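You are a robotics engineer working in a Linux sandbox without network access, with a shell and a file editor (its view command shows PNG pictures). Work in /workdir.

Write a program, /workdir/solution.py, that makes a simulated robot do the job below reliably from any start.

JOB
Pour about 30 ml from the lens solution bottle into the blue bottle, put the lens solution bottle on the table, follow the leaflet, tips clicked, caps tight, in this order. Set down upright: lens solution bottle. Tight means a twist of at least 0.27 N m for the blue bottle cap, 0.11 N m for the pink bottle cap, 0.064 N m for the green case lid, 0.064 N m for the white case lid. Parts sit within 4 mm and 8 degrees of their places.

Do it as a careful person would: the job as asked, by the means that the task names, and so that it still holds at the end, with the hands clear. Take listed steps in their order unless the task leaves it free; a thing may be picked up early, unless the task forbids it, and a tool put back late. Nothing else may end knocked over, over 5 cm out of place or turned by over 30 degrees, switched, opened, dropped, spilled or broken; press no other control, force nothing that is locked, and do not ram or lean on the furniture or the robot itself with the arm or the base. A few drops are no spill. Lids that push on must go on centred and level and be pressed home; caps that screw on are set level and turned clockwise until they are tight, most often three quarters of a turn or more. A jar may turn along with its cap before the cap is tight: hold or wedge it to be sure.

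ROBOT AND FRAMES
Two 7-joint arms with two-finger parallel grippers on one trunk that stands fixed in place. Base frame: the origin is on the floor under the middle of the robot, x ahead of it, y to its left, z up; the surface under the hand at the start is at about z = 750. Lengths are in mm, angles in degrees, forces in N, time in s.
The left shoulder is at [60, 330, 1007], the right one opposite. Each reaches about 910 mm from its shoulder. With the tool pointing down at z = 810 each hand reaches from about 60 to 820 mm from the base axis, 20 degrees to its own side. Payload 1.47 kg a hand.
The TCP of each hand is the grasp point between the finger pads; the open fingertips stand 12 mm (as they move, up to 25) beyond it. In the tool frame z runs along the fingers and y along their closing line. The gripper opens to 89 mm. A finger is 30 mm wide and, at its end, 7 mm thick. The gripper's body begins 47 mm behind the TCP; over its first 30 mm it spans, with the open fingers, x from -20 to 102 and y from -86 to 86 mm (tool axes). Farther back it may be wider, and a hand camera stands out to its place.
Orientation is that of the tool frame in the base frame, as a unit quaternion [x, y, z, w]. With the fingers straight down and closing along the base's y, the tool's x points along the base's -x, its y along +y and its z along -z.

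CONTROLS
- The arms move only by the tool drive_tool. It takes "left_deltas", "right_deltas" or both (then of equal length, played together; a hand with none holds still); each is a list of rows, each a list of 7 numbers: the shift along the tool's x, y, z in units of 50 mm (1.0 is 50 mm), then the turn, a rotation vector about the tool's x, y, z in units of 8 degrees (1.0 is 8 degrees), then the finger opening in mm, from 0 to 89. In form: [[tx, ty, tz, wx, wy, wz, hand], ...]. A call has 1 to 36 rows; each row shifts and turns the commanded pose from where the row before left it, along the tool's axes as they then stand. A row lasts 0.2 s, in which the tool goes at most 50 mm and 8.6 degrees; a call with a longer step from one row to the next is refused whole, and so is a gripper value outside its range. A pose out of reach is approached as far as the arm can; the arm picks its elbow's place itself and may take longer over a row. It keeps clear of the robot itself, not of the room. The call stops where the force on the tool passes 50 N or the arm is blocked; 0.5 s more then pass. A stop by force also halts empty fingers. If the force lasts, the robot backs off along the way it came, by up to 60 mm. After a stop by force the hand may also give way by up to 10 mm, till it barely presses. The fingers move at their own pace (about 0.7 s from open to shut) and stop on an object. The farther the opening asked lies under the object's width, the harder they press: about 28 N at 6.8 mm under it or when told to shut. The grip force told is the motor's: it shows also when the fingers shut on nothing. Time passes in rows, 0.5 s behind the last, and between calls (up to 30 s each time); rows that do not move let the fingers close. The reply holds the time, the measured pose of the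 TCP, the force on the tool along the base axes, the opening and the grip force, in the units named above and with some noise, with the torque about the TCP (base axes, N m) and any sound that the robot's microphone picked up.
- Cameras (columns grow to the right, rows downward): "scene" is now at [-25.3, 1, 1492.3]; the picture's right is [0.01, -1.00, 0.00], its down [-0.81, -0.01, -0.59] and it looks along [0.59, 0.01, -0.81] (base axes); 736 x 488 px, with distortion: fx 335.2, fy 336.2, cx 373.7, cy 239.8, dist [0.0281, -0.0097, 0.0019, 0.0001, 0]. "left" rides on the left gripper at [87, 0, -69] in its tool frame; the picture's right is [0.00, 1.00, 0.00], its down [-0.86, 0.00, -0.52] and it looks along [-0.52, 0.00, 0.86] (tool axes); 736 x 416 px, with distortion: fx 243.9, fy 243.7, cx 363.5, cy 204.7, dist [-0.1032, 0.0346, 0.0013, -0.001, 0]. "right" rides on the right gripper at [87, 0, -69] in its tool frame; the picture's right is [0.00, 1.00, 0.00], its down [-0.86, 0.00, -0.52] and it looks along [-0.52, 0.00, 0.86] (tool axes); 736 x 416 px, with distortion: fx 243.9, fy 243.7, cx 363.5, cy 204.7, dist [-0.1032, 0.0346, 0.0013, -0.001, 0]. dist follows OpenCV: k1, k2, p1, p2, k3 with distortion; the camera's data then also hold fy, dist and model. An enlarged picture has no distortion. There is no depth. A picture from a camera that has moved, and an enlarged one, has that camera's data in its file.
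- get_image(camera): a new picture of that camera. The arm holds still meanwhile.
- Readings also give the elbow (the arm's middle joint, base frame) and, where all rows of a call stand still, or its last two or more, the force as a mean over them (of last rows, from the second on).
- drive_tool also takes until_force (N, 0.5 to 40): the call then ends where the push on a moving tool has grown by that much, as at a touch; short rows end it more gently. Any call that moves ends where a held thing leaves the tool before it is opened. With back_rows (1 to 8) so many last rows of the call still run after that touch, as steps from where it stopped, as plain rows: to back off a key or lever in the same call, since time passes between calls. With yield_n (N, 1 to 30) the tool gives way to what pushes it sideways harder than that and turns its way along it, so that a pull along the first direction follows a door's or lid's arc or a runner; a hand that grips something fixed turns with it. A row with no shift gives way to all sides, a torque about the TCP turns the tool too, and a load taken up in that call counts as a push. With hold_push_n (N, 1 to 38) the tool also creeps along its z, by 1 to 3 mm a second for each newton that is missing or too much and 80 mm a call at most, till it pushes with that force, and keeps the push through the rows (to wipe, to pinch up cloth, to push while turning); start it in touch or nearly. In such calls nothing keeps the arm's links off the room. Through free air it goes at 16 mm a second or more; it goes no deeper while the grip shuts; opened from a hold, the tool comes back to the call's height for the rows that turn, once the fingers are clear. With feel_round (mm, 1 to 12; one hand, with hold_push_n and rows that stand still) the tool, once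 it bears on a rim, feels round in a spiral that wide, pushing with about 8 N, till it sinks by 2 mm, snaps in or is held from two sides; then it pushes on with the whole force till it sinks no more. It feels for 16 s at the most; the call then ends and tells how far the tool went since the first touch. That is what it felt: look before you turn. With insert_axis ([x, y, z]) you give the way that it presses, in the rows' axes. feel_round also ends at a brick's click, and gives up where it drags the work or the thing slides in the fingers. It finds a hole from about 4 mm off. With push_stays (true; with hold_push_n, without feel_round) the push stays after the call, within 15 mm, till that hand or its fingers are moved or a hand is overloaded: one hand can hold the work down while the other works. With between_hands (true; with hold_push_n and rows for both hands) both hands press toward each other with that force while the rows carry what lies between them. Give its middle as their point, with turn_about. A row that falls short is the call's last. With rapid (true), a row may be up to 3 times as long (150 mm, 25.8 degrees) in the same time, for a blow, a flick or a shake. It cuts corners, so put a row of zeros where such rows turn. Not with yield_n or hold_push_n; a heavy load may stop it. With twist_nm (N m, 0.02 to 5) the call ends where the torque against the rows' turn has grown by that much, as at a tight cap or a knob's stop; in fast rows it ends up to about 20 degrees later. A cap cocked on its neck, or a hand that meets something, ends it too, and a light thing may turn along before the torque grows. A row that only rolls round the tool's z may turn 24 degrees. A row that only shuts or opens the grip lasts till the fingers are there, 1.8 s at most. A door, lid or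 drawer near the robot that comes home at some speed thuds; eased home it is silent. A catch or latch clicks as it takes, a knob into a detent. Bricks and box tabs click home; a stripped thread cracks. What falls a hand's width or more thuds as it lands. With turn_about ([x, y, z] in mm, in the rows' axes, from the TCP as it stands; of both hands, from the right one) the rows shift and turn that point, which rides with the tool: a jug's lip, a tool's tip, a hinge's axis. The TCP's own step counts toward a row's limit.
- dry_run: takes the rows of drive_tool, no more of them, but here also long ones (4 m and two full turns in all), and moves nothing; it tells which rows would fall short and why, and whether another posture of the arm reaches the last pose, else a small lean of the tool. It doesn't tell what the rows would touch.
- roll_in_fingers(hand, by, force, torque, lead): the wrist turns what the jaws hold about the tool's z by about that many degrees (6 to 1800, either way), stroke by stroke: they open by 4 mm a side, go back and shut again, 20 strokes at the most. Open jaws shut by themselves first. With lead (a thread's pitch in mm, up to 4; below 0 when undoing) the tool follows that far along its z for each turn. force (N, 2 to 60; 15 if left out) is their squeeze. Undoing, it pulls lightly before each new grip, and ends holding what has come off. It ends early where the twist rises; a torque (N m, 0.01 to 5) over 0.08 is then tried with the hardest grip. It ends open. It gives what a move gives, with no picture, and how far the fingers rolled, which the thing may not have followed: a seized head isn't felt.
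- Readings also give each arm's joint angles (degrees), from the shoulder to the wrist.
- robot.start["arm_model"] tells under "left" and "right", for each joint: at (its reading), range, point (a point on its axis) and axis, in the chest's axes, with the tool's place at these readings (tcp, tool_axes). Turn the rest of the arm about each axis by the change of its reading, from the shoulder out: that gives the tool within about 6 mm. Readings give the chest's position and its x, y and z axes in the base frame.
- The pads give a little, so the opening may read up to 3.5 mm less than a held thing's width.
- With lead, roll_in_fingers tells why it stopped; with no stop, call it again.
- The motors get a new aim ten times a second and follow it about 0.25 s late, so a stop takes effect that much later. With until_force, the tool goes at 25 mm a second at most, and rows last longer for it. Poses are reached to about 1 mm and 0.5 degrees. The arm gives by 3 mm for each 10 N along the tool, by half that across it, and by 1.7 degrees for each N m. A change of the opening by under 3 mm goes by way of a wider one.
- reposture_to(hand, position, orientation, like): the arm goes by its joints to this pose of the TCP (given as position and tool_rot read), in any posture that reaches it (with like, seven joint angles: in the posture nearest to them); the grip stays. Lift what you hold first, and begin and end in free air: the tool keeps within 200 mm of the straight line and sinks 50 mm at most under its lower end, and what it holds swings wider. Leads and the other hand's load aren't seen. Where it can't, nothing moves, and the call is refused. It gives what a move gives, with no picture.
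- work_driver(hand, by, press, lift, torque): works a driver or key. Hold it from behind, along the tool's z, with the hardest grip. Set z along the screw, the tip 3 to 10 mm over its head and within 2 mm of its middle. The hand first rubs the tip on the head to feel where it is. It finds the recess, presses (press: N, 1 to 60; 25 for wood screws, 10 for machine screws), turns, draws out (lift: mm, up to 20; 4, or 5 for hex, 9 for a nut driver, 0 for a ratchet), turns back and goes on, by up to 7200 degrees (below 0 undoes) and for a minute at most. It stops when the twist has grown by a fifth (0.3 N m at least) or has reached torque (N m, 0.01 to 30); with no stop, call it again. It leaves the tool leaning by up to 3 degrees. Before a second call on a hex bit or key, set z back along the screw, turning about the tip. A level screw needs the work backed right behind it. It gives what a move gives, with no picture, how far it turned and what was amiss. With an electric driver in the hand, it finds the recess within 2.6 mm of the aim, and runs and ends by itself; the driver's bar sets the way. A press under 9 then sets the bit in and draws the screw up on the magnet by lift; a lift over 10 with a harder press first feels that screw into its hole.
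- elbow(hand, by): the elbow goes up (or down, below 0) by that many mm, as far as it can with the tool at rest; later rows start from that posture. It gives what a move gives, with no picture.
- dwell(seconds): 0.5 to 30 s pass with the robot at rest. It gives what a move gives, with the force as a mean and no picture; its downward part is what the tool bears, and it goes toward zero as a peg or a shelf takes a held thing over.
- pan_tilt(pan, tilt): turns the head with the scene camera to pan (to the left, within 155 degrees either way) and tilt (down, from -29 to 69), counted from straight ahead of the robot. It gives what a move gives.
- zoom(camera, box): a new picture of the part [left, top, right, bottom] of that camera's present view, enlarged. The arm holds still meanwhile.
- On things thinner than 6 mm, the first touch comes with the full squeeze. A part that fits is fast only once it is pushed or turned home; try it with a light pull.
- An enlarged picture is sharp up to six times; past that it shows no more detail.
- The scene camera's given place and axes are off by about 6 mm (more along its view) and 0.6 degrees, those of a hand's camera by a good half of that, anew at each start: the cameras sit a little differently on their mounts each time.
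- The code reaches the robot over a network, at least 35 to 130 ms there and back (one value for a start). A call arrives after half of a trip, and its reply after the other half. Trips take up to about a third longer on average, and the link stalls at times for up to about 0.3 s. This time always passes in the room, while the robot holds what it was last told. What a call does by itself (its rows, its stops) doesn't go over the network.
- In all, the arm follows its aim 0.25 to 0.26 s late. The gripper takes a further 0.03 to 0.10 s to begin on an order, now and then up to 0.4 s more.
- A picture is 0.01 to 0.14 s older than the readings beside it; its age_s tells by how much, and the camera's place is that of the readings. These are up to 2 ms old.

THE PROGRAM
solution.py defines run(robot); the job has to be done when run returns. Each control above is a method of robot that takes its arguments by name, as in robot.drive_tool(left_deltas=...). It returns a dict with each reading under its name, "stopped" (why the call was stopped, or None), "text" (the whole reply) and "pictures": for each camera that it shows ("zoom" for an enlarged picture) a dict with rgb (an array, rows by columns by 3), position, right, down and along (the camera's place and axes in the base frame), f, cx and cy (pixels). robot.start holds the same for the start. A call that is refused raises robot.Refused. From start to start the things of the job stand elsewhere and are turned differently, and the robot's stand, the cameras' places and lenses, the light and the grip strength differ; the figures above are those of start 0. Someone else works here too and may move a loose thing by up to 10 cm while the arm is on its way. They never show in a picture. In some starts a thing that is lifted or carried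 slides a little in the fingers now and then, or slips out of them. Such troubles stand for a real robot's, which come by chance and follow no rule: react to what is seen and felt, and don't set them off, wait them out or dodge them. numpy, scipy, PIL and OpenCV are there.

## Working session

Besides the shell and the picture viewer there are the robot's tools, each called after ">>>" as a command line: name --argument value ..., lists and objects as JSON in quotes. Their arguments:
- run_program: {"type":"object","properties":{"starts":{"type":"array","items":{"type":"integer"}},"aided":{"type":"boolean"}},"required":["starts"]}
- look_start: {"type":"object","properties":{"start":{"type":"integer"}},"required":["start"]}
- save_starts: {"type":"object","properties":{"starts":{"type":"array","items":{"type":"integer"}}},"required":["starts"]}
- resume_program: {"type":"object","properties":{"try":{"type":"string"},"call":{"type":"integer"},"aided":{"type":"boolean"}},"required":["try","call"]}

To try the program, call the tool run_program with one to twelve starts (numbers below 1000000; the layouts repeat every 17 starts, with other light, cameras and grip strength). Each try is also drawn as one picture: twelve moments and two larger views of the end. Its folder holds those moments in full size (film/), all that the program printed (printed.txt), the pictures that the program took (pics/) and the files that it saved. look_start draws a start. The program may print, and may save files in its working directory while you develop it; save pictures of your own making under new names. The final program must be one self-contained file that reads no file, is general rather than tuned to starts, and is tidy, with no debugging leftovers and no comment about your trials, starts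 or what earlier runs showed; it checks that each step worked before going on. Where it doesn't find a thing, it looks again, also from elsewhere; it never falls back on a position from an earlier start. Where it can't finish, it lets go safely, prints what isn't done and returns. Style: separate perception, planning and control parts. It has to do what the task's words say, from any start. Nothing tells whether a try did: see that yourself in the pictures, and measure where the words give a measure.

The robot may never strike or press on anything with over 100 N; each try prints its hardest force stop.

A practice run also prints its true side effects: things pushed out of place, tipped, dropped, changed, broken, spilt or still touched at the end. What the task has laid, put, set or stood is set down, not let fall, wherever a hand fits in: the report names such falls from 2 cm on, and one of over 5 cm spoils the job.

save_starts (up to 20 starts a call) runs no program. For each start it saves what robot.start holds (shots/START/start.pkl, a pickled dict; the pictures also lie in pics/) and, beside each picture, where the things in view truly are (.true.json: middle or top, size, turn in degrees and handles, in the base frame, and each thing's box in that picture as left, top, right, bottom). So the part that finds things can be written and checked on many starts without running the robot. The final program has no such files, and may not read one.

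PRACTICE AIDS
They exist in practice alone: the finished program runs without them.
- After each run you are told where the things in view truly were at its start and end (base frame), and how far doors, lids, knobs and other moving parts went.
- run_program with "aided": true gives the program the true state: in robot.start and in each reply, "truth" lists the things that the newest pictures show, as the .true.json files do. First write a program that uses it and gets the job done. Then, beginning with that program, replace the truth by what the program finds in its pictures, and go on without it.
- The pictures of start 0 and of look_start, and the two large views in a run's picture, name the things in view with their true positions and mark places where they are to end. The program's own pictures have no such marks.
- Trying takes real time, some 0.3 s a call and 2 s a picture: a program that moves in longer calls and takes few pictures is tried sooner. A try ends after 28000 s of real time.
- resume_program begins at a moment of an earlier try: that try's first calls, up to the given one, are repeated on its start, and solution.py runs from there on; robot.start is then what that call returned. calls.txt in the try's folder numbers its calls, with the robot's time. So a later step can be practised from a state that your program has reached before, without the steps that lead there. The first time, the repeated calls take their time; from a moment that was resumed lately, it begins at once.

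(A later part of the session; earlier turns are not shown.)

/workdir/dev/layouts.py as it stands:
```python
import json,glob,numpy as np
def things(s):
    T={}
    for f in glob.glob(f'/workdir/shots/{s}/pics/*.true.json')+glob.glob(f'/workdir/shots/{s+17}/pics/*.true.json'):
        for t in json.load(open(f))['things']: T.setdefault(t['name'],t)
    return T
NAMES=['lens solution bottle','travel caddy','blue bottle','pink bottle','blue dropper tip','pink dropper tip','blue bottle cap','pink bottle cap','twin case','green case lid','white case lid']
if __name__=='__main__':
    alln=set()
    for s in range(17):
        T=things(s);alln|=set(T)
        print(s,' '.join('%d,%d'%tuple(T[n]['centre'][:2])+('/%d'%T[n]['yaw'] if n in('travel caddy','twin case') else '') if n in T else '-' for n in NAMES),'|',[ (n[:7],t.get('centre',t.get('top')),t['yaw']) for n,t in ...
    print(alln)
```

```bash
cd /workdir; cat src/d_arm.py src/e_handling.py src/f_assembly.py
```

```text
# =============================================================================
# Control: one arm
# =============================================================================

class Setback(Exception):
    """A step did not work out; the caller may look again and repeat it."""


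class Arm:
    """Drives one arm along poses and keeps track of what it has been told."""

    MAX_ROWS = 36

    def __init__(self, robot, name):
        self.robot, self.name = robot, name
        self.read(robot.start)
        self.opening = min(OPEN, self.width)
        roll = SIDE[name] * robot.start[name + "_joint angles"][6]
        self.aim = self.measured(azimuth(self.p - SHOULDER[name]) + roll)
        self.told_p, self.told_R, self.doubt = self.p, self.R, 0.5

    def read(self, reply):
        prefix = self.name + "_"
        self.reply = reply
        self.p = np.array(reply[prefix + "position"], float)
        self.R = Rotation.from_quat(reply[prefix + "tool_rot"]).as_matrix()
        self.width, self.joints = reply[prefix + "width"], vec(*reply[prefix + "joint angles"])
        self.force = np.array(reply.get(prefix + "mean force", reply[prefix + "wrist_force"]), float)
        self.moment = np.array(reply[prefix + "moment"], float)

    def measured(self, heading_near):
        heading = wrap(azimuth(self.R[:, 1]) + 90.0, heading_near)
        tilt = math.degrees(math.atan2(self.R[:, 2] @ bearing(heading), -self.R[2, 2]))
        return Pose(self.p, heading, tilt)

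    def rows(self, path, speed, turn, opening, ease=True):
        """The rows that lead along a path of poses, gently at each leg's ends."""
        rows, last, p, R = [], self.aim, self.told_p, self.told_R
        last = replace(last, p=p)
        for goal in path:
            spin = abs(goal.heading - last.heading) + abs(goal.tilt - last.tilt)
            spin += np.linalg.norm(turn_between(R, last.R))
            count = math.ceil(max(np.linalg.norm(goal.p - last.p) / speed, spin / turn, goal is path[-1]))
            shares = np.ones(count)
            if ease and count > 1:
                shares = np.concatenate([[0.35], np.ones(count - 1), [0.5, 0.15]])
            for share in np.cumsum(shares) / shares.sum():
                pose = last.toward(goal, share)
                rows.append([*(R.T @ (pose.p - p) / 50), *(turn_between(R, pose.R) / 8), opening])
                p, R = pose.p, pose.R
            last = goal
        return [[float(value) for value in row] for row in rows]

    def shortfall(self, path):
        """Why the arm could not follow this path, or None if it can."""
        rows = self.rows(path, 150.0, 30.0, self.opening, ease=False)
        if len(rows) > self.MAX_ROWS:
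            rows = self.rows(path, 400.0, 80.0, self.opening, ease=False)
        text = self.robot.dry_run(**{self.name + "_deltas": rows})["text"]
        return None if "every row is in reach" in text else text

    def drive(self, rows, **options):
        """Plays rows; tells whether all of them ran."""
        for first in range(0, len(rows), self.MAX_ROWS):
            self.read(self.robot.drive_tool(**{self.name + "_deltas": rows[first:first + self.MAX_ROWS]}, **options))
            if self.reply["stopped"] or "out of reach" in self.reply["text"]:
                self.forget_aim()
                return False
        return True

    def complaint(self):
        short = [line for line in self.reply["text"].splitlines() if "out of reach" in line]
        return self.reply["stopped"] or " ".join(short)

    def forget_aim(self):
        self.aim = self.measured(self.aim.heading)
        self.told_p, self.told_R, self.doubt = self.p, self.R, 4.0

    def follow(self, path, speed=40.0, turn=7.5, opening=None, ease=True, **options):
        """Moves along a path; tells whether it got to the end."""
        if opening is not None:
            self.opening = opening
        rows = self.rows(path, speed, turn, self.opening, ease)
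        self.aim = path[-1]
        self.told_p, self.told_R = self.aim.p, self.aim.R
        if not self.drive(rows, **options):
            return False
        if np.linalg.norm(self.force) < 5.0:
            self.learn_aim(0.3 + (50 * np.linalg.norm(rows[-1][:3]) / 6) ** 2)
        return True

    def learn_aim(self, noise):
        """In free air the tool scatters about the commanded pose, which shows where that is."""
        gain = self.doubt / (self.doubt + noise)
        self.told_p = self.told_p + gain * (self.p - self.told_p)
        self.told_R = self.told_R @ rot_about(gain * turn_between(self.told_R, self.R))
        self.doubt = (1 - gain) * self.doubt + 0.02

    def move(self, *path, **options):
        if not self.follow(list(path), **options):
            raise Setback(f"the {self.name} arm was held up: {self.complaint()}")

    def settle(self, pose, within=0.4, tries=6):
        """Repeats small corrections, as the joints stick and slip, till the tool is at the pose."""
        for attempt in range(tries):
            error = pose.p - self.p
            if np.linalg.norm(error[:2]) < within and abs(error[2]) < 1.0:
                return
            self.move(pose.shifted(np.clip(0.6 * error, -0.6, 0.6) * (attempt > 0)), speed=3.0)

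    def touch(self, goal, force, speed=1.0):
        """Moves slowly toward a pose; tells whether something was met on the way."""
        start = self.aim
        if self.follow([goal], speed=speed, ease=False, until_force=force):
            return False
        if not self.reply["stopped"]:
            raise Setback(f"the {self.name} arm cannot reach")
        line = unit(goal.p - start.p)
        self.aim = replace(goal, p=start.p + line * (line @ (self.p - start.p)))
        self.told_p, self.told_R, self.doubt = self.aim.p, self.aim.R, 0.3
        return True

    def hold_still(self, count=3, **options):
        return self.drive([[0.0] * 6 + [float(self.opening)]] * count, **options)

    def grip(self, opening):
        self.opening = opening
        self.hold_still(2)
        return self.width


class Hand(Arm):
    """An arm with its camera and with the part that it holds (load, in the tool frame)."""

    def __init__(self, robot, name):
        super().__init__(robot, name)
        self.chain, self.camera, self.load = Chain(robot.start, name), Camera(), None
        self.first_view, self.first_p, self.first_R = View(robot.start["pictures"][name], self.camera), self.p, self.R

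    @property
    def stance(self):
        return Stance(self.chain, self.aim, self.joints, min(self.width, OPEN), self.load)

    @property
    def held(self):
        return self.load.carried(self.p, self.R)

    def view_of(self, picture):
        centres, radii = hand_spheres(round(min(self.width, OPEN)))
        return View(picture, self.camera, (self.p + centres @ self.R.T, radii))

    def glance(self):
        return self.view_of(self.robot.get_image(camera=self.name)["pictures"][self.name])

    def look(self, point, radius):
        """An enlarged picture of what lies round a point."""
        as_at_first = self.first_p + self.first_R @ self.R.T @ (point - self.p)
        centre, half = self.first_view.project(as_at_first), radius / self.first_view.pixel_size(as_at_first)
        box = np.clip([centre - half * vec(1.3, 1), centre + half * vec(1.3, 1)], 0, self.first_view.rgb.shape[1::-1])
        if np.min(box[1] - box[0]) < 12:
            raise Setback(f"the {self.name} camera cannot see the place")
        return self.view_of(self.robot.zoom(camera=self.name, box=box.ravel().tolist())["pictures"]["zoom"])

    def travel(self, path, **options):
        """A longer move, checked with the robot beforehand and slower with a bottle in the hand."""
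        reason = self.shortfall(path)
        if reason:
            raise Setback(reason)
        if self.load and self.load.shape in (BOTTLE, LENS_BOTTLE):
            options.update(speed=24.0, turn=6.0)
        self.move(*path, **options)

    def untwist(self):
        """Takes the parked arm back to its usual posture."""
        if np.abs(self.joints - PARKED_JOINTS).max() > 10:
            pose = PARKED[self.name]
            self.read(self.robot.reposture_to(hand=self.name, position=pose.p.tolist(), like=PARKED_JOINTS.tolist(),
                                              orientation=Rotation.from_matrix(pose.R).as_quat().tolist()))
            self.aim = pose
            self.told_p, self.told_R, self.doubt = pose.p, pose.R, 2.0


# =============================================================================
# Control: looking, taking and putting down with two hands
# =============================================================================

class Handling:
    """The two hands, what they know of the world, and the moves that all steps are made of."""

    def __init__(self, robot):
        self.robot = robot
        self.hands = {name: Hand(robot, name) for name in SIDE}
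        self.world = None

    def other(self, hand):
        return next(other for other in self.hands.values() if other is not hand)

    def stances(self):
        return {name: hand.stance for name, hand in self.hands.items()}

    def room(self, hand, *ignored):
        return Room(self.world, self.other(hand).stance, ignored)

    def thing(self, name):
        if name not in self.world.things:
            raise Setback(f"the {name} was not found")
        return self.world.things[name]

    # ----- Moving

    def start_course(self, course):
        """Takes the course's hand to its first working pose."""
        if course is None:
            raise Setback("no arm has a clear way")
        hand = self.hands[course.end.chain.name]
        hand.travel(course.path, opening=None if hand.load else course.width)
        return hand

    def go(self, hand, pose, *ignored):
        lowest = carrying_height(hand.stance, self.world) if hand.load else TRAVEL_HEIGHT
        self.start_course(best_course(hand.stance, [(0, [pose])], self.room(hand, *ignored), lowest))

    def check_way(self, hand, path, *ignored):
        if not walk(hand.stance, path, self.room(hand, *ignored), 0.5):
            raise Setback(f"there is no room for the {hand.name} hand")

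    def park(self, hand):
        if flat_distance(hand.p, PARKED[hand.name].p) > 20:
            self.go(hand, PARKED[hand.name])
        hand.untwist()
        if hand.opening != OPEN:
            hand.grip(OPEN)

    def park_empty_hands(self):
        for hand in sorted(self.hands.values(), key=lambda hand: -hand.p[2]):
            if not hand.load:
                self.park(hand)

    # ----- Looking

    def survey(self, attempt):
        """Looks over the whole table and finds the parts that are neither held nor seated."""
        views = []
        for hand in self.hands.values():
            own = [hand.glance().without([hand.held])] if hand.load else []
            for pose in () if hand.load else survey_poses(hand.name, attempt):
                course = best_course(hand.stance, [(0, [pose])], self.room(hand), pose.p[2])
                if course:
                    own.append(self.start_course(course).glance())
            for view in own:
                view.hide_spheres(*self.other(hand).stance.spheres())
            if not self.world:
                hand.camera.board_colour = board_colour(own)
            if not hand.load:
                self.park(hand)
            views += own
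        world = self.world or find_workplace(views)
        if world.board.match < 0.2:
            raise Setback("the work board was not found")
        held = [hand.load.name for hand in self.hands.values() if hand.load]
        find_parts([name for name in PARTS if name not in (*held, *world.seated)], views, world)
        if not self.world:
            world.clutter = find_clutter(world)
        self.world = world

    def calibrate_camera(self, hand):
        caddy, views = self.thing("caddy"), []
        for options in calibration_options(hand.name, caddy):
            course = best_course(hand.stance, options, self.room(hand))
            if course:
                views.append(unobstructed(self.start_course(course).look(caddy.top, 95), caddy, self.world.others()))
        self.park(hand)
        camera = copy.copy(hand.camera)
        caddy = calibrate(hand.camera, views, caddy) if len(views) > 2 else replace(caddy, match=0.0)
        if caddy.match < 0.5 or min(refine(caddy, [view], reach=1.0).match for view in views) < 0.4:
            hand.camera.shift, hand.camera.twist = camera.shift, camera.twist
            self.world.update(replace(self.thing("caddy"), match=0.0))
            raise Setback("the views of the caddy do not agree")
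        self.world.update(caddy)

    def locate(self, hand, name, reach):
        """Takes a close look at a part where it was last seen."""
        thing = self.thing(name)
        view = hand.look(thing.middle, max(1.2 * thing.shape.radius, 0.55 * thing.shape.height) + reach + 5)
        view.hide_spheres(*self.other(hand).stance.spheres())
        others = self.world.others(name) + [hand.held for hand in self.hands.values() if hand.load]
        found = locate(thing, unobstructed(view, thing, others), reach)
        if found.match < (0.35 if thing.shape in (BOTTLE, LENS_BOTTLE) else 0.55):
            self.world.update(replace(thing, match=0.0))
            raise Setback(f"the {name} is not where it was")
        return self.world.update(found)

    def see_load(self, hand):
        held = hand.held
        view = hand.look(held.middle, max(held.shape.radius, 0.5 * held.shape.height) + 14)
        return locate_in_hand(hand.load, view, hand.p, hand.R)

    # ----- Taking and putting down

    def take(self, course, name):
        """Picks up a part along a planned course; returns the hand."""
        hand = self.start_course(course)
        heading, tilt = course.end.pose.heading, course.end.pose.tilt
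        thing = self.locate(hand, name, 18)
        pose = grasp_pose(thing, heading, tilt)
        before = hand.stance.within_reach(before_grasp(thing, pose))
        self.check_way(hand, [before, pose], name)
        hand.move(before, speed=15.0)
        if hand.touch(pose, 6.0, speed=5.0):
            hand.move(before, speed=10.0)
            raise Setback(f"the fingers met something at the {name}")
        try:
            thing = self.locate(hand, name, 4)
            pose = grasp_pose(thing, heading, tilt)
            hand.settle(pose, within=0.7)
            self.close_on(hand, thing)
        except Setback:
            hand.move(before, speed=10.0)
            raise
        load = thing.seen_from(hand.p, hand.R)
        hand.load = load.moved(-load.at(GRIPS[load.shape].height * UP) * (0, 1, 0))
        del self.world.things[name]
        hand.move(pose.raised(30), speed=8.0)
        return hand

    def close_on(self, hand, thing):
        grip, opening = GRIPS[thing.shape], hand.opening
        if abs(hand.grip(0.0) - grip.held) > 3.0:
            hand.grip(opening)
            raise Setback(f"the fingers did not close on the {thing.name}")

    def let_go(self, hand):
        """Opens the fingers and draws them clear of the part."""
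        thing = self.world.update(hand.held)
        hand.load = None
        hand.grip(GRIPS[thing.shape].release)
        hand.move(hand.stance.within_reach(before_grasp(thing, hand.aim)), speed=10.0)

    def put_down(self, hand, targets):
        """Stands the held part on the first of some free places that the hand can reach."""
        for target in targets:
            course = put_course(hand.stance, target, 0.0, self.room(hand))
            if course:
                break
        else:
            raise Setback(f"there is no place for the {hand.load.name}")
        self.start_course(course)
        hand.load = self.see_load(hand)
        pose = pose_holding(hand.load, target, hand.aim.heading)
        hand.move(pose.raised(12), speed=10.0)
        if not hand.touch(pose.raised(-12), 3.0):
            raise Setback(f"the {target.name} did not meet the table")
        target = replace(target, p=at_height(hand.held.p, target.p[2]), match=1.0)
        self.let_go(hand)
        self.world.update(target)
        self.locate(hand, target.name, 8)

    def move_part(self, name, targets, tilts=ANY_GRIP):
        course, target = transfer(self.stances(), self.thing(name), targets, 0.0, self.world, tilts)
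        hand = self.take(course, name)
        self.put_down(hand, [target, *targets])
        self.park(hand)


# =============================================================================
# Control: the steps of the leaflet
# =============================================================================

PECKS = [np.zeros(3)] + [reach * bearing(angle) for reach in (0.9, 1.8) for angle in (0, 180, 90, 270)]
TIGHT = {"blue cap": 0.27, "pink cap": 0.11, "green lid": 0.064, "white lid": 0.064}


class Assembly(Handling):
    """Seats the parts in the caddy and screws the caps and lids tight."""

    def fetch(self, name):
        """Takes a part in a hand that can bring it to its seat, if need be by way of the board's middle."""
        for hand in self.hands.values():
            if hand.load:
                return hand
        for _ in range(2):
            thing = self.thing(name)
            course, _ = transfer(self.stances(), thing, [in_its_seat(name, self.world)], SEATS[name].depth, self.world)
            if course:
                return self.take(course, name)
            self.move_part(name, standing_places(thing, self.world, vec(400, 0, 0)))
        raise Setback(f"no arm can bring the {name} to its place")

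    def seat(self, name):
        seat = SEATS[name]
        hand = self.fetch(name)
        self.start_course(put_course(hand.stance, in_its_seat(name, self.world), seat.depth, self.room(hand)))
        heading, over = hand.aim.heading, hand.aim
        hand.move(over.shifted(-12 * bearing(heading)), speed=10.0)
        self.locate(hand, "caddy", 12)
        if seat.base != "caddy":
            self.locate(hand, seat.base, 4)
        self.see_load(hand)
        target = in_its_seat(name, self.world)
        self.insert(hand, pose_holding(hand.load, target, heading), seat)
        self.let_go(hand)
        self.world.update(replace(target, match=1.0))
        self.world.seated.add(name)
        self.locate(hand, name, 4)
        self.park(hand)

    def insert(self, hand, pose, seat):
        """Lowers the part by touch; where it catches on a rim, tries again a little to the side."""
        for offset in PECKS:
            entry = pose.shifted(offset).raised(seat.depth + 2.5)
            hand.move(entry.raised(2), speed=8.0)
            hand.settle(entry)
            hand.touch(pose.shifted(offset).raised(-4 - 0.3 * seat.push), seat.push, speed=1.5)
            if hand.p[2] < pose.p[2] + 2.0:
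                return
            hand.move(hand.aim.at_height(entry.p[2]), speed=5.0)
        hand.move(entry.raised(30), speed=8.0)
        raise Setback(f"the {hand.load.name} does not go in")

    def tighten_cap(self, name):
        bottle = self.thing(name.replace("cap", "bottle"))
        hold, turn = capping_courses(self.stances(), self.thing(name), bottle, self.world)
        holder = self.start_course(hold)
        self.locate(holder, name, 8)
        shift = (self.thing(name).p - bottle.p) * (1, 1, 0)
        before, pose = (pose.shifted(shift) for pose in hold.poses)
        holder.move(before, speed=10.0)
        try:
            if holder.touch(pose, 6.0, speed=4.0):
                raise Setback(f"the fingers met something at the {bottle.name}")
            holder.settle(pose, within=0.6)
            self.close_on(holder, bottle)
            self.screw(name, turn)
        finally:
            holder.grip(hold.width)
            holder.move(before, speed=10.0)
        self.park_empty_hands()

    def tighten_lid(self, name):
        self.screw(name, lid_course(self.stances(), self.thing(name), self.world))
        self.park_empty_hands()

    def screw(self, name, course):
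        """Turns a cap or lid clockwise, stroke by stroke, till it is well past the twist that counts as tight."""
        hand = self.start_course(course)
        thing = self.locate(hand, name, 6)
        first, last = course.poses[1].heading, course.poses[-1].heading
        start, before = turning_pose(thing, first), hand.aim
        try:
            hand.move(start.raised(before.p[2] - start.p[2] - 20), speed=10.0)
            if hand.touch(start, 6.0, speed=3.0):
                raise Setback(f"the fingers met something at the {name}")
            hand.settle(start)
            turned, twist = 0.0, 0.0
            while twist < TIGHT[name] * 1.3 + 0.07 and turned < 900:
                self.close_on(hand, thing)
                twist = self.stroke(hand, start.turned(last - first).raised(-1.5), TIGHT[name] * 1.3 + 0.07, twist)
                turned += first - hand.aim.heading
                hand.grip(course.width)
                hand.move(start, ease=False)
        finally:
            hand.grip(course.width)
            hand.move(before, speed=10.0)
        self.locate(hand, name, 4)

    def stroke(self, hand, end, wanted, twist):
        """One clockwise stroke, quick while the thread runs free and in small steps after; returns the twist."""
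        if twist < 0.05:
            hand.follow([end], ease=False, twist_nm=0.08)
            twist = self.twist(hand)
        while twist < wanted and hand.aim.heading > end.heading + 1:
            hand.move(replace(end, heading=max(hand.aim.heading - 2.5, end.heading)), ease=False)
            twist = self.twist(hand)
        return twist

    def twist(self, hand):
        readings = [hand.moment[2]]
        while np.mean(readings) > 0.04 and len(readings) < 3:
            hand.hold_still(1)
            readings.append(hand.moment[2])
        return np.mean(readings)
```

```bash
cd /workdir; cat dev/probe.sh dev/dbg.py dev/vw.py dev/sim.py dev/sims.sh dev/env.py; ls dev; ls runs | tail -20; tail -45 runs/028_start6/solution.py
```

```text
#!/bin/bash
# usage: dev/probe.sh < body ; builds solution.py from src modules (without the job's run) + debug helpers + body
cd /workdir; cat $(ls src/*.py | grep -v z_) dev/dbg.py - > solution.py


import pickle,time
np.set_printoptions(precision=2,suppress=True,linewidth=200)
TN={'caddy':'travel caddy','case':'twin case','lens bottle':'lens solution bottle','blue bottle':'blue bottle','pink bottle':'pink bottle','blue cap':'blue bottle cap','pink cap':'pink bottle cap','blue tip':'blue dropper tip','pink tip':'pink dropper tip','green lid':'green case lid','white lid':'white case lid'}
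SKIP=('time','left_','right_','chest','head')
def notes(rep): return [l[:150] for l in rep['text'].split('\n') if not l.startswith(SKIP) and 'joints allow' not in l and not l.startswith(('pictures','truth'))]
class D: t=0;n=0;truth={};last=None;calls=0;file=None;keep=True
def log(*a):
    D.file=D.file or open('log.txt','w');print('%4.0f c%d'%(D.t,D.calls),*a,file=D.file,flush=True)
class Spy:
    def __init__(s,robot): s.r=robot;s.start=robot.start;s.Refused=robot.Refused
    def __getattr__(s,k):
        def call(**kw):
            rep=getattr(s.r,k)(**kw);D.calls+=1;D.t=rep.get('time',D.t)
            if rep.get('truth'): D.truth={t['name']:t for t in rep['truth']}
            if k not in('zoom','get_image','dry_run'):
                n=[x for x in notes(rep) if 'changed by as much' not in x and 'twist' not in x and 'torque' not in x]
                if n and k!='dwell': log('   !',k,*n)
            return rep
        return call
def tr(name):
    t=D.truth.get(TN[name]);return t and (np.array(t['centre']),t['yaw'],t['tilt'])
def cmp(thing):
    t=tr(thing.name)
    return 'm%.2f'%thing.match+(' at %s err %s lean %.0f/%d'%(thing.middle,thing.middle-t[0],thing.lean,t[2])+('' if thing.shape.round else ' yaw %.1f'%wrap(thing.yaw-t[1])) if t else ' at %s'%thing.middle)
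def plain(t): return t and (t.name,t.p,t.R,t.match)
def wrap_fn(cls,name,after=None,before=None):
    f=getattr(cls,name) if cls else globals()[name]
    def g(*a,**k):
        if before: before(*a,**k)
        try: r=f(*a,**k)
        except Setback as e:
            if not getattr(e,'told',0): log('   SETBACK in',name,e);e.told=1
            raise
        if after: after(r,*a,**k)
        return r
    setattr(cls,name,g) if cls else globals().__setitem__(name,g)
def keep(view,hand,picture):
    D.n+=1;J=D.job
    pickle.dump({**picture,'rgb':None,'png':cv2.imencode('.png',picture['rgb'][:,:,::-1])[1],'tcp':hand.p,'R':hand.R,'width':hand.width,'hand':hand.name,'truth':list(D.truth.values()),'t':D.t,
      'camera':(hand.camera.board_colour,hand.camera.shift,hand.camera.twist),'things':[plain(t) for t in J.world.others()] if J.world else [],'load':plain(hand.load),
      'other':(lambda o:(o.p,o.R,o.width,plain(o.load),o.stance.spheres()))(J.other(hand))},open('v%03d.pk'%D.n,'wb'))
wrap_fn(Hand,'view_of',keep)
wrap_fn(Handling,'__init__',lambda r,s,robot:setattr(D,'job',s))
wrap_fn(None,'locate',lambda r,t,v,reach:log(' v%d'%D.n,'see',t.name,cmp(r),'moved %.1f'%flat_distance(r.p,t.p)))
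wrap_fn(Handling,'see_load',lambda r,s,h:log(' v%d'%D.n,'load',cmp(r.carried(h.p,h.R)),'slide',r.middle-h.load.middle,'believed',cmp(h.held)[-36:]))
wrap_fn(Handling,'survey',lambda r,s,a:log('survey',*['%s %s/%.2f'%(n,'%.0f'%flat_distance(t.middle,tr(n)[0]) if tr(n) else '?',t.match) for n,t in s.world.things.items()],len(s.world.clutter)))
wrap_fn(Handling,'calibrate_camera',lambda r,s,h:log('cal',h.name,h.camera.shift,h.camera.twist,cmp(s.world.things['caddy'])))
wrap_fn(Handling,'take',None,lambda s,c,n:log('take',n,c and '%s h%.0f t%.0f cost %.1f'%(c.end.chain.name,c.end.pose.heading,c.end.pose.tilt,c.cost)))
wrap_fn(Handling,'close_on',lambda r,s,h,t:h.load is None and t.name not in s.world.seated and log('  grip',h.width,h.reply[h.name+'_grip_force'],h.force))
wrap_fn(Handling,'put_down',None,lambda s,h,t:log('put_down',h.load.name))
wrap_fn(Arm,'touch',lambda r,h,g,*a,**k:log('  touch',r,'short',h.p-g.p,'F',h.force))
wrap_fn(Assembly,'insert',lambda r,s,h,p,seat:log('  inserted',h.p-p.p))
wrap_fn(Assembly,'screw',None,lambda s,n,c:log('screw',n,c and '%s h%.0f..%.0f'%(c.end.chain.name,c.poses[1].heading,c.end.pose.heading)))
wrap_fn(Assembly,'stroke',lambda r,s,h,e,*a:(r>.04 or np.linalg.norm(h.force)>8) and log('  stroke %.3f'%r,'left %.0f'%(h.aim.heading-e.heading),'F',h.force,'w',h.width))
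for _n in('travel','move','look'): wrap_fn(Hand,_n)
for _n in('start_course','check_way','locate','thing'): wrap_fn(Handling,_n)
# usage: vw.py cols  run:n[:thing] ...   overlays of believed things
exec(open('/workdir/dev/env.py').read())
def lv(run,n):
    p=loadpk(glob.glob(f'/workdir/runs/{run}/v{int(n):03d}.pk')[0]);v=mkview(p,Camera(*p['camera']))
    mk=lambda t:replace(Thing.named(*t[:3]),match=t[3])
    v.things={t[0]:mk(t) for t in p['things']};v.load=p['load'] and mk(p['load']);v.T={t['name']:t for t in p['truth']}
    v.hide_spheres(*p['other'][4])
    if v.load: v.things[v.load.name]=v.load.carried(p['tcp'],p['R'])
    return v
if __name__=='__main__':
    ims=[]
    for a in sys.argv[2:]:
        run,n,*nm=a.split(':');v=lv(run.replace('_','_start'),n)
        ts=[v.things[x.replace('_',' ')] for x in nm if x!='fit']
        if 'fit' in nm: ts=[locate(t,unobstructed(v,t,[o for o in v.things.values() if o is not t]),5) for t in ts]
        im=draw(v,ts) if nm else v.rgb;ims.append(cv2.resize(im,None,fx=480/im.shape[1],fy=480/im.shape[1],interpolation=cv2.INTER_AREA))
    tile(ims,int(sys.argv[1]))
exec(open('/workdir/dev/env.py').read())
import layouts
d0=pickle.load(open('/workdir/shots/0/start.pkl','rb'))
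CH={n:Chain(d0,n) for n in SIDE}
def parked():
    return {n:Stance(CH[n],PARKED[n],CH[n].track(PARKED_JOINTS,PARKED[n]),OPEN) for n in SIDE}
def world_of(s,rng=None):
    T=layouts.things(s);tc=T['table']['top']
    b=T.get('cream work board');bp=vec(*b['centre'][:2],758) if b else vec(tc[0]-250,{3:-75,11:55,12:-90}[s],758)
    R=rot_z(b['yaw']+90 if b else 0)
    W=World(Thing('board',BOARD,'pale',bp,R),Thing('leaflet',LEAFLET_FOOT,'pale',vec(bp[0]+215,bp[1],750),np.eye(3)))
    W.on_table=W.wood=(MAP[...,0]>bp[0]-200)&(MAP[...,1]<bp[1]+600)&(W.off_leaflet(MAP+750*UP)>0)
    for n in PARTS: W.things[n]=true_thing(n,T)
    L=W.things['lens bottle'].p;W.clutter=[(L[0]+165,L[1]+20,25,795)]
    return W
def job(W,say):
    S=parked();ok=True;say('C%d,%d/%d'%(*W.things['caddy'].p[:2],W.things['caddy'].yaw))
    for n in S:
        st=S[n];k=0
        for opts in calibration_options(n,W.things['caddy']):
            c=best_course(st,opts,Room(W,other_arm(S,n)))
            if c: st=c.end;k+=1
        if k<5: say('cal',n[0],k)
    L=W.things['lens bottle'];t0=time.time()
    pick,tg=transfer(S,L,standing_places(L,W,W.board.at(vec(230,410,0))),0,W,SIDE_GRIP)
    if not pick: say('NO LENS PICK');return False
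    pour,watch=pouring_courses(pick.end,S['right'],W.things['blue bottle'],W)
    say('lens h%d'%pick.poses[0].heading,'->%d,%d'%tuple(tg.p[:2]-W.board.p[:2]),*(['pour h%d %.1f w%d %.1f'%(pour.end.pose.heading,pour.cost,wrap(watch.end.pose.heading-pour.end.pose.heading),watch.cost)] if pour else ['NO POUR']),'%.0fs|'%(time.time()-t0))
    W.things['lens bottle']=tg
    for n in ('blue bottle','pink bottle','blue tip','pink tip','blue cap','pink cap','case','green lid','white lid'):
        t0=time.time();t=W.things[n]
        pick,tg=transfer(S,t,[in_its_seat(n,W)],SEATS[n].depth,W);o=''
        if not pick:
            pick,tg=transfer(S,t,standing_places(t,W,vec(400,0,0)),0,W,ANY_GRIP);o='relay'
            if pick: W.things[n]=t=tg;pick,tg=transfer(S,t,[in_its_seat(n,W)],SEATS[n].depth,W)
        if not pick: say('NO',n,o);ok=False
        W.things[n]=in_its_seat(n,W);W.seated.add(n)
        o=(pick.end.chain.name[0].upper() if pick else '')+o
        for n in ('blue cap','pink cap') if n=='pink cap' else [n] if 'lid' in n else ():
          if 'cap' in n:
            h,c=capping_courses(S,W.things[n],W.things[n[:4]+' bottle'],W)
            o+=' %s%d/%d %.1f %d %.1f'%(h.end.chain.name[0],h.end.pose.heading,h.end.pose.tilt,h.cost,c.poses[0].heading-c.end.pose.heading,c.cost) if h else ' NO HOLD'
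            if not h: ok=False
            W.things[n]=W.things[n].moved(-4*UP)
          if 'lid' in n:
            c=lid_course(S,W.things[n],W);o+=' %s%d'%(c.end.chain.name[0],c.poses[0].heading-c.end.pose.heading) if c else ' NO TURN'
            if not c: ok=False
        say(o+(' %.0fs'%(time.time()-t0) if time.time()-t0>5 else '')+',')
    return ok
def random_world(s):
    rng=np.random.default_rng(s);W=world_of(s%17);L=W.things['lens bottle'];W.things={'lens bottle':L}
    for n in PARTS:
        if n=='lens bottle': continue
        while 1:
            r=PARTS[n][0].radius;u=rng.uniform(-1,1,2)*((135,170) if n=='caddy' else (150,290))
            t=Thing.named(n,W.board.at(vec(*u,0)),rot_z(rng.uniform(-180,180)))
            if n=='caddy' and not(-200<t.p[1]<70): continue
            if min(W.room_round(vec(*c[:3]))-c[2] for c in t.columns)>22: break
        W.things[n]=t
    return W
if __name__=='__main__':
    for s in map(int,sys.argv[1:]):
        out=[];t0=time.time();job(world_of(s) if s<17 else random_world(s),lambda *a:out.extend(map(str,a)));print(s,*out,'%.0fs'%(time.time()-t0),flush=True)
cd /workdir; export OMP_NUM_THREADS=1; m=$((($1+$2)/2)); (timeout 570 python3 dev/sim.py $(seq $1 $m) > /tmp/a.txt 2>&1 & timeout 570 python3 dev/sim.py $(seq $((m+1)) $2) > /tmp/b.txt 2>&1; wait); cat /tmp/a.txt /tmp/b.txt
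import sys,glob,time,pickle;sys.path.insert(0,'/workdir/dev')
for _f in sorted(glob.glob('/workdir/src/*.py')): exec(compile(open(_f).read(),_f,'exec'))
from pk import loadpk,tile
np.set_printoptions(precision=2,suppress=True,linewidth=200)
TN={'caddy':'travel caddy','case':'twin case','lens bottle':'lens solution bottle','blue bottle':'blue bottle','pink bottle':'pink bottle','blue cap':'blue bottle cap','pink cap':'pink bottle cap','blue tip':'blue dropper tip','pink tip':'pink dropper tip','green lid':'green case lid','white lid':'white case lid'}
def mkview(f,cam):
    p=loadpk(f) if isinstance(f,str) else f
    sp=None
    if p.get('tcp') is not None and 'width' in p:
        c,r=hand_spheres(p['width']);sp=(p['tcp']+c@p['R'].T,r)
    v=View(p,cam,sp);v.pk=p;return v
def true_thing(name,T):
    t=T[TN[name]];return Thing.named(name,[*t['centre'][:2],t['foot_top_z'][0]],rot_z(t['yaw']+(90 if name in('caddy',) else 0)*0))
def draw(view,things,s=1,meas=True,reach=1.5):
    im=cv2.resize(view.rgb,None,fx=s,fy=s,interpolation=cv2.INTER_CUBIC)
    h=cv2.resize(view.hidden,None,fx=s,fy=s,interpolation=cv2.INTER_NEAREST)>0
    im[h]=im[h]//2+np.array([40,40,0],np.uint8)
    for t in things:
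        for P,N,_ in edges_of(t,view):
            for u in (view.project(P)+.5)*s-.5: cv2.circle(im,(int(round(u[0])),int(round(u[1]))),1,(255,255,0),-1)
        if meas:
            P,N,m,w=measure_edges(t,view,reach)
            if len(P):
                for u,ww in zip((view.project(P+N*m[:,None])+.5)*s-.5,w): cv2.circle(im,(int(round(u[0])),int(round(u[1]))),1,(0,255,255) if ww>.6 else (255,0,0),-1)
    return im
def crop(view,thing,im,s=1,half=None):
    u=view.project(thing.middle)*s;h=int((half or max(thing.shape.radius,thing.shape.height/2)*1.35+4)/view.pixel_size(thing.middle)*s)
    return cv2.resize(cv2.getRectSubPix(im,(2*h,2*h),(float(u[0]),float(u[1]))),(400,400),interpolation=cv2.INTER_CUBIC)
cams.pk
dbg.py
env.py
kin.py
layouts.py
lib0.py
lib1.py
mimic.py
mont.py
ortho.py
pk.py
probe.sh
sim.py
sims.sh
t1.py
t2.py
t3.py
t4.py
t5.py
t6.py
t7.py
vw.py
017_start6
018_start6
019_start6
020_start6
021_start6
022_start6
023_start6
024_start6
025_start0
025_start1
025_start10
025_start2
025_start3
025_start4
026_start6
027_start6
028_start2
028_start5
028_start6
029_start5
    f=getattr(cls,name) if cls else globals()[name]
    def g(*a,**k):
        if before: before(*a,**k)
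        try: r=f(*a,**k)
        except Setback as e:
            if not getattr(e,'told',0): log('   SETBACK in',name,e);e.told=1
            raise
        if after: after(r,*a,**k)
        return r
    setattr(cls,name,g) if cls else globals().__setitem__(name,g)
def keep(view,hand,picture):
    D.n+=1;J=D.job
    pickle.dump({**picture,'rgb':None,'png':cv2.imencode('.png',picture['rgb'][:,:,::-1])[1],'tcp':hand.p,'R':hand.R,'width':hand.width,'hand':hand.name,'truth':list(D.truth.values()),'t':D.t,
      'camera':(hand.camera.board_colour,hand.camera.shift,hand.camera.twist),'things':[plain(t) for t in J.world.others()] if J.world else [],'load':plain(hand.load),
      'other':(lambda o:(o.p,o.R,o.width,plain(o.load),o.stance.spheres()))(J.other(hand))},open('v%03d.pk'%D.n,'wb'))
wrap_fn(Hand,'view_of',keep)
wrap_fn(Handling,'__init__',lambda r,s,robot:setattr(D,'job',s))
wrap_fn(None,'locate',lambda r,t,v,reach:log(' v%d'%D.n,'see',t.name,cmp(r),'moved %.1f'%flat_distance(r.p,t.p)))
wrap_fn(Handling,'see_load',lambda r,s,h:log(' v%d'%D.n,'load',cmp(r.carried(h.p,h.R)),'slide',r.middle-h.load.middle,'believed',cmp(h.held)[-36:]))
wrap_fn(Handling,'survey',lambda r,s,a:log('survey',*['%s %s/%.2f'%(n,'%.0f'%flat_distance(t.middle,tr(n)[0]) if tr(n) else '?',t.match) for n,t in s.world.things.items()],len(s.world.clutter)))
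wrap_fn(Handling,'calibrate_camera',lambda r,s,h:log('cal',h.name,h.camera.shift,h.camera.twist,cmp(s.world.things['caddy'])))
wrap_fn(Handling,'take',None,lambda s,c,n:log('take',n,c and '%s h%.0f t%.0f cost %.1f'%(c.end.chain.name,c.end.pose.heading,c.end.pose.tilt,c.cost)))
wrap_fn(Handling,'close_on',lambda r,s,h,t:h.load is None and t.name not in s.world.seated and log('  grip',h.width,h.reply[h.name+'_grip_force'],h.force))
wrap_fn(Handling,'put_down',None,lambda s,h,t:log('put_down',h.load.name))
wrap_fn(Arm,'touch',lambda r,h,g,*a,**k:log('  touch',r,'short',h.p-g.p,'F',h.force))
wrap_fn(Assembly,'insert',lambda r,s,h,p,seat:log('  inserted',h.p-p.p))
wrap_fn(Assembly,'screw',None,lambda s,n,c:log('screw',n,c and '%s h%.0f..%.0f'%(c.end.chain.name,c.poses[1].heading,c.end.pose.heading)))
wrap_fn(Assembly,'stroke',lambda r,s,h,e,*a:(r>.04 or np.linalg.norm(h.force)>8) and log('  stroke %.3f'%r,'left %.0f'%(h.aim.heading-e.heading),'F',h.force,'w',h.width))
for _n in('travel','move','look'): wrap_fn(Hand,_n)
for _n in('start_course','check_way','locate','thing'): wrap_fn(Handling,_n)
def run(robot):
    J=Assembly(Spy(robot))
    for h in J.hands.values(): h.untwist()
    J.survey(0)
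    for h in J.hands.values(): J.calibrate_camera(h)
    steps=[(J.seat,n) for n in('blue bottle','pink bottle','blue tip','pink tip','blue cap','pink cap')]+[(J.tighten_cap,'blue cap'),(J.tighten_cap,'pink cap'),(J.seat,'case'),(J.seat,'green lid'),(J.tighten_lid,'green lid'),(J.seat,'white lid'),(J.tighten_lid,'white lid')]
    for f,n in steps:
        for a in range(3):
            try:
                J.world.attempt=a
                if a: J.park_empty_hands();J.survey(a)
                if f!=J.seat or n not in J.world.seated: f(n)
                break
            except Setback as e: log('SETBACK',n,e)
        else: print('gave up',n);return
```

```bash
cd /workdir; cat runs/028_start2/log.txt | cut -c1-190 | head -220; ls runs/028_start2 | grep -v '\.pk'; python3 dev/layouts.py 2>/dev/null | head -40
```

```text
  56 c28 survey caddy 2/0.59 white lid 2/0.75 blue tip 2/0.69 blue cap 2/0.57 pink cap 2/0.60 pink tip 1/0.66 case 1/0.46 lens bottle 1/0.32 green lid 1/0.43 pink bottle 1/0.68 blue bottle 1
  95 c46 cal left [-0.62 -1.9   2.49] [-0.27  0.   -0.51] m0.89 at [382.16 -10.7  771.42] err [-0.84  0.3  -0.58] lean 0/0 yaw 1.0
 131 c64 cal right [-0.32 -1.02 -1.03] [-0.26 -0.02 -0.33] m0.89 at [383.53 -12.01 771.61] err [ 0.53 -1.01 -0.39] lean 0/0 yaw 0.4
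 131 c64 take blue bottle right h0 t0 cost 0.0
 137 c67  v17 see blue bottle m0.86 at [368.04 106.45 796.  ] err [ 1.04 -0.55  0.  ] lean 0/0 moved 0.6
 142 c69   touch False short [-0.44  0.15  0.25] F [0.4 1.  0.4]
 142 c70  v18 see blue bottle m0.85 at [368.27 106.31 796.  ] err [ 1.27 -0.69  0.  ] lean 0/0 moved 0.3
 145 c73   grip 35.5 23.4 [-0.14 -0.02  1.38]
 153 c78  v19 see caddy m0.87 at [383.59 -11.88 771.61] err [ 0.59 -0.88 -0.39] lean 0/0 yaw 0.4 moved 0.1
 153 c79  v20 load m0.84 at [360.42 -61.96 860.73] err [2.42 1.04 1.73] lean 6/0 slide [ 0.5   1.29 -2.03] believed 7 ] err [ 1.12  1.49 -0.3 ] lean 0/0
 159 c82   touch True short [ 0.14  0.19 26.29] F [0.2 0.4 0.8]
 165 c88   touch True short [-0.26  0.39 26.09] F [0.2 0.7 0.1]
 174 c97   touch True short [-0.36  0.49 25.49] F [ 0.1 -0.6 -0.2]
 180 c101   touch True short [ 0.14  0.09 25.49] F [-0.2 -0.5  0.1]
 185 c105   touch True short [-0.16  0.79 25.49] F [-0.5 -0.7  0.2]
 190 c109   touch True short [ 0.24 -0.01 27.19] F [ 0.1  0.5 -0.7]
 201 c118   touch True short [ 0.24 -0.31  5.59] F [ 0.4 -0.6 -0.5]
 201 c118   inserted [-1.56 -0.31  0.39]
 205 c121  v21 see blue bottle m0.47 at [365.24 -54.26 799.61] err [ 1.24 -0.26 -0.39] lean 0/0 moved 2.4
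 213 c125 take pink bottle right h0 t0 cost 0.0
 217 c128  v22 see pink bottle m0.78 at [ 443.49 -317.34  796.  ] err [ 0.49 -0.34  0.  ] lean 0/0 moved 0.6
 222 c130   touch False short [ 0.31 -1.16  0.85] F [0.2 0.  0.1]
 222 c131  v23 see pink bottle m0.69 at [ 443.89 -317.47  796.  ] err [ 0.89 -0.47  0.  ] lean 0/0 moved 0.4
 224 c133   grip 35.4 23.0 [-0.06  0.1  -0.27]
 234 c138  v24 see caddy m0.87 at [382.71 -13.2  771.61] err [ 0.71 -0.2  -0.39] lean 0/0 yaw -0.2 moved 1.6
 234 c139  v25 load m0.74 at [349.04  29.37 859.67] err [ 2.04 -1.63  0.67] lean 1/0 slide [ 0.71  0.01 -0.97] believed 7 ] err [ 1.51 -1.17 -0.3 ] lean 0/0
 243 c144   touch True short [-0.12  0.49  5.39] F [ 0.  -0.6  0.9]
 243 c144   inserted [-0.12  0.49  0.19]
 247 c147  v26 see pink bottle m0.50 at [355.79  22.55 799.61] err [ 0.79 -0.45 -0.39] lean 0/0 moved 0.9
 256 c151 take blue tip left h-0 t0 cost 0.2
 263 c154  v27 see blue tip m0.98 at [521.47 -72.58 770.  ] err [-0.53  0.42  0.  ] lean 0/0 moved 2.4
 266 c156   touch False short [-0.27  0.08 -0.27] F [ 0.2  0.  -0.6]
 266 c157  v28 see blue tip m0.80 at [521.76 -72.68 770.  ] err [-0.24  0.32  0.  ] lean 0/0 moved 0.3
 268 c158   grip 12.2 22.5 [-0.02  0.04  0.29]
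 274 c163  v29 see caddy m0.88 at [380.3  -11.67 771.61] err [-1.7   1.33 -0.39] lean 0/0 yaw 0.3 moved 2.9
 274 c164  v30 see blue bottle m0.46 at [363.65 -53.02 799.61] err [-0.35  0.98 -0.39] lean 0/0 moved 2.1
 274 c165  v31 load m0.92 at [355.76 -54.87 889.99] err [3.76 0.13 4.99] lean 12/1 slide [ 3.49  0.   -5.  ] believed   ] err [ 0.26  0.15 -0.  ] lean 0/1
 282 c169    ! drive_tool heard: snap
 282 c169   touch True short [ 0.91 -1.18  8.99] F [-0.7  0.6  1.2]
 282 c169   inserted [ 0.91 -1.18  0.19]
 285 c172  v32 see blue tip m0.94 at [363.18 -52.99 842.61] err [-0.82  1.01 -0.39] lean 0/0 moved 0.5
 297 c176 take pink tip left h-0 t0 cost 0.2
 304 c179  v33 see pink tip m0.97 at [ 295.51 -252.98  770.  ] err [-0.49  1.02  0.  ] lean 0/0 moved 1.6
 308 c181   touch False short [-0.21 -0.02  0.83] F [ 1.  -1.1  0.7]
 308 c182  v34 see pink tip m0.79 at [ 295.61 -253.21  770.  ] err [-0.39  0.79  0.  ] lean 0/0 moved 0.2
 309 c183   grip 11.7 22.9 [-0.29  0.05  0.48]
 317 c188  v35 see caddy m0.96 at [381.55 -10.84 771.61] err [-0.45  2.16 -0.39] lean 0/0 yaw 0.4 moved 1.5
 317 c189  v36 see pink bottle m0.54 at [354.95  24.43 799.61] err [-0.05  1.43 -0.39] lean 0/0 moved 0.7
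 317 c190  v37 load m0.95 at [344.14  24.44 887.98] err [3.14 0.44 3.98] lean 11/2 slide [ 2.82 -0.45 -3.68] believed 84.3 ] err [0.31 0.   0.3 ] lean 0/2
 326 c196    ! drive_tool heard: snap
 326 c196   touch True short [ 1.06 -0.4   9.09] F [ 0.1 -1.   1.7]
 326 c196   inserted [ 1.06 -0.4   0.29]
 329 c199  v38 see pink tip m0.93 at [354.38  23.74 842.61] err [-0.62  0.74 -0.39] lean 0/0 moved 0.9
 337 c202 take blue cap left h-0 t0 cost 0.1
 342 c205  v39 see blue cap m0.99 at [519.41 150.53 775.  ] err [-0.59  0.53  0.  ] lean 0/0 moved 3.1
 346 c207   touch False short [ 0.99 -0.73 -0.97] F [-0.6  1.1  0.2]
 346 c208  v40 see blue cap m0.94 at [519.39 150.53 775.  ] err [-0.61  0.53  0.  ] lean 0/0 moved 0.0
 351 c213   grip 32.7 23.1 [-0.24 -0.12  0.02]
 358 c218  v41 see caddy m0.91 at [380.5  -11.27 771.61] err [-1.5   1.73 -0.39] lean 0/0 yaw 0.2 moved 1.1
 358 c219  v42 see blue tip m0.95 at [363.28 -52.66 842.61] err [-0.72  1.34 -0.39] lean 0/0 moved 0.1
 358 c220  v43 load m1.00 at [352.87 -52.14 908.94] err [-0.13 -0.14 -0.06] lean 2/1 slide [-0.21 -0.4  -1.44] believed 5 ] err [ 0.09 -0.55 -1.5 ] lean 0/1
 371 c228   touch True short [-0.7  -0.19  2.79] F [-0.7  1.4  1.1]
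 371 c228   inserted [-0.7  -0.19 -2.11]
 374 c231  v44 see blue cap m0.87 at [362.37 -52.12 845.61] err [-0.63  0.88 -0.39] lean 0/0 moved 1.1
 383 c235 take pink cap left h-0 t0 cost 0.1
 390 c238  v45 see pink cap m0.95 at [ 367.86 -166.63  775.  ] err [-1.14  0.37  0.  ] lean 0/0 moved 2.2
 394 c240   touch False short [-1.16 -0.47 -0.47] F [-0.9 -0.5  0.3]
 394 c241  v46 see pink cap m0.93 at [ 367.91 -166.85  775.  ] err [-1.09  0.15  0.  ] lean 0/0 moved 0.2
 396 c243   grip 32.4 23.4 [0.08 0.13 0.35]
 403 c248  v47 see caddy m0.96 at [381.61 -10.81 771.61] err [-0.39  2.19 -0.39] lean 0/0 yaw 1.3 moved 1.2
 403 c249  v48 see pink tip m0.93 at [354.71  24.19 842.61] err [-0.29  1.19 -0.39] lean 0/0 moved 0.4
 403 c250  v49 load m1.00 at [340.88  23.47 906.77] err [-0.12  0.47 -0.23] lean 2/0 slide [ 0.08 -0.57 -0.27] believed 5 ] err [-0.19 -0.1  -0.5 ] lean 0/0
 414 c256   touch True short [-0.9  -0.29  4.69] F [-0.5 -0.1  0.9]
 414 c256   inserted [-0.9  -0.29 -0.21]
 418 c259  v50 see pink cap m0.88 at [353.43  24.74 845.61] err [-0.57  0.74 -0.39] lean 0/0 moved 1.4
 437 c266  v51 see blue cap m0.82 at [362.79 -51.92 845.61] err [-0.21  0.08 -0.39] lean 0/0 moved 0.8
 441 c268   touch False short [-0.05  0.93  0.3 ] F [0.7 0.3 0.5]
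 444 c271 screw blue cap left h144..84
 451 c274  v52 see blue cap m0.92 at [362.13 -50.12 845.61] err [ 0.13  0.88 -0.39] lean 0/0 moved 1.9
 455 c276   touch False short [-1.93 -0.18 -0.17] F [0. 0. 0.]
 530 c331   stroke 0.440 left 36 F [-0.28 -1.35  4.27] w 32.2
 536 c336  v53 see blue cap m0.68 at [360.46 -48.   845.61] err [-1.54  3.    3.61] lean 0/0 moved 2.7
 573 c350  v54 see pink cap m0.82 at [352.61  23.84 845.61] err [-1.39 -0.16 -0.39] lean 0/0 moved 1.2
 577 c352   touch False short [-0.48  0.52  0.2 ] F [-0.2 -0.1  0.8]
 584 c359 screw pink cap right h-90..-150
 589 c362  v55 see pink cap m0.85 at [353.41  25.23 845.61] err [ 0.41  0.23 -0.39] lean 0/1 moved 1.6
 594 c364   touch False short [0.79 0.17 0.83] F [-0.1 -0.2  1.2]
 670 c421   stroke 0.377 left 27 F [-0.05  2.16  4.36] w 31.8
 676 c426  v56 see pink cap m0.61 at [353.88  22.8  845.61] err [ 0.88 -2.2   3.61] lean 0/0 moved 2.5
 698 c435 take case right h73 t0 cost 0.2
 704 c438  v57 see case m0.96 at [526.62 -17.01 767.  ] err [ 0.62 -1.01  0.  ] lean 0/0 yaw 0.2 moved 0.7
 708 c440   touch False short [-0.32 -1.19 -0.83] F [ 0.6 -0.7 -0.8]
 708 c441  v58 see case m0.94 at [526.69 -17.2  767.  ] err [ 0.69 -1.2   0.  ] lean 0/0 yaw 0.5 moved 0.2
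 714 c447   grip 62.9 22.7 [-0.15 -0.06  0.  ]
 722 c452  v59 see caddy m0.90 at [380.58 -11.39 771.61] err [ 0.58 -0.39 -0.39] lean 0/0 yaw 0.6 moved 1.2
 722 c453  v60 load m0.85 at [420.5   -6.58 829.17] err [ 0.5  -0.58  0.17] lean 0/0 yaw 0.2 slide [-0.6  -0.99 -0.26] believed [-0.22  0.33 -0.1 ] lean 0/0 yaw 0.2
 730 c458   touch True short [ 0.25 -0.17  6.09] F [ 0.7 -0.3  1.3]
 730 c458   inserted [ 0.25 -0.17  0.29]
 733 c461  v61 see case m0.95 at [408.5   -8.94 787.61] err [ 1.5  -0.94 -0.39] lean 0/0 yaw 0.7 moved 1.3
 746 c465 take green lid right h0 t0 cost 0.5
 753 c468  v62 see green lid m0.95 at [343.17 242.16 764.5 ] err [ 1.17 -0.84  0.5 ] lean 0/0 moved 0.4
 757 c470   touch False short [ 0.23 -2.36  1.07] F [-0.3  0.  -0.3]
 757 c471  v63 see green lid m0.90 at [342.98 242.38 764.5 ] err [ 0.98 -0.62  0.5 ] lean 0/0 moved 0.3
 760 c474   grip 30.9 23.0 [ 0.19  0.01 -0.05]
 769 c479  v64 see caddy m0.35 at [389.9  -19.3  771.61] err [ 9.9  -8.3  -0.39] lean 0/0 yaw 0.6 moved 12.2
 769 c479    SETBACK in locate the caddy is not where it was
 769 c479 SETBACK green lid the caddy is not where it was
 786 c489 survey caddy 60/0.20 white lid 3/0.59 lens bottle 4/0.41 blue bottle 104/0.46 pink bottle 3/0.54 blue tip 104/0.95 pink tip ?/0.93 blue cap 98/0.68 pink cap 5/0.61 case 84/0.95 80
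 794 c493  v68 see caddy m0.11 at [397.54  40.52 772.  ] err [17.54 51.52  0.  ] lean 0/0 yaw 74.9 moved 7.3
 794 c493    SETBACK in locate the caddy is not where it was
 794 c493 SETBACK green lid the caddy is not where it was
 804 c500 survey caddy 48/0.16 white lid 1/0.53 lens bottle 2/0.68 blue bottle 125/0.46 pink bottle 69/0.54 blue tip 125/0.95 pink tip ?/0.93 blue cap 126/0.68 pink cap 69/0.61 case 48/0.95 
 811 c504  v71 see caddy m0.11 at [372.26  39.93 772.  ] err [-7.74 50.93  0.  ] lean 0/0 yaw -103.5 moved 5.2
 811 c504    SETBACK in locate the caddy is not where it was
 811 c504 SETBACK green lid the caddy is not where it was
calls.txt
film
film.png
log.txt
pics
printed.txt
solution.py
0 443,334 528,-57/166 518,91 376,-293 268,41 509,-278 377,160 450,-203 556,-181/-163 278,-46 418,-409 | []
1 431,258 382,-191/47 397,-56 318,31 285,139 443,-312 480,2 264,-352 557,-108/-14 556,-19 527,-242 | []
2 447,423 383,-11/97 367,107 443,-317 522,-73 296,-254 520,150 368,-167 526,-16/-19 342,243 545,46 | []
3 408,343 549,-150/91 417,-125 300,-69 423,246 443,0 461,191 373,-250 524,197/-84 577,-29 499,71 | []
4 367,255 543,-29/-93 365,-92 416,-226 554,-148 457,-357 435,130 291,-157 504,-285/67 392,-148 257,-61 | []
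5 488,308 459,-80/85 366,-18 618,-169 463,62 352,-371 535,89 562,-224 571,181/160 474,165 431,-270 | []
6 385,372 317,-65/-118 511,87 496,-308 285,215 505,-194 515,146 332,-276 479,17/34 332,249 424,-104 | [('leaflet', [715.0, -70.0, 883.0], -94.0)]
7 445,311 368,-164/23 441,19 260,-314 268,18 363,-399 337,81 395,-322 555,-127/-86 339,-294 531,-269 | []
8 384,340 337,-72/15 279,136 286,61 556,91 477,-236 283,233 267,-216 529,210/132 499,78 339,-362 | []
9 443,310 366,-95/-92 421,6 342,108 512,-16 294,-271 269,-13 528,-247 532,-89/127 345,204 466,-160 | []
10 498,467 419,-11/-90 330,-29 318,73 274,206 345,-280 530,75 622,42 538,181/-45 577,-117 480,-249 | []
11 523,463 444,57/161 607,362 657,90 398,156 606,-204 533,330 373,-184 625,189/127 604,-124 563,75 | []
12 534,370 426,-85/-130 593,122 537,-342 648,33 633,-299 557,191 611,-155 615,-66/-21 401,117 464,-310 | []
13 409,348 360,-129/-177 576,-11 438,4 291,199 383,-288 420,218 461,-349 523,-207/-169 324,-2 523,48 | []
14 398,319 353,-125/-91 263,9 253,-177 504,59 318,-241 536,6 295,-317 519,-135/-173 505,-306 446,-122 | []
15 442,316 380,-67/-16 332,-196 571,-245 335,44 524,-85 585,-143 318,-288 595,25/-105 319,136 425,-230 | []
16 449,402 283,-45/-88 318,138 459,85 496,216 354,-332 529,-61 536,53 548,-172/-2 444,167 377,128 | []
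{'blue bottle', 'lens solution bottle cap', 'table', 'lens solution bottle', 'travel caddy', 'blue bottle cap', 'pink bottle', 'green case lid', 'lens solution bottle flip lid', 'blue dropper tip', 'twin case', 'cream work board', 'leaflet', 'pink dropper tip', 'white case lid', 'pink bottle cap'}
```

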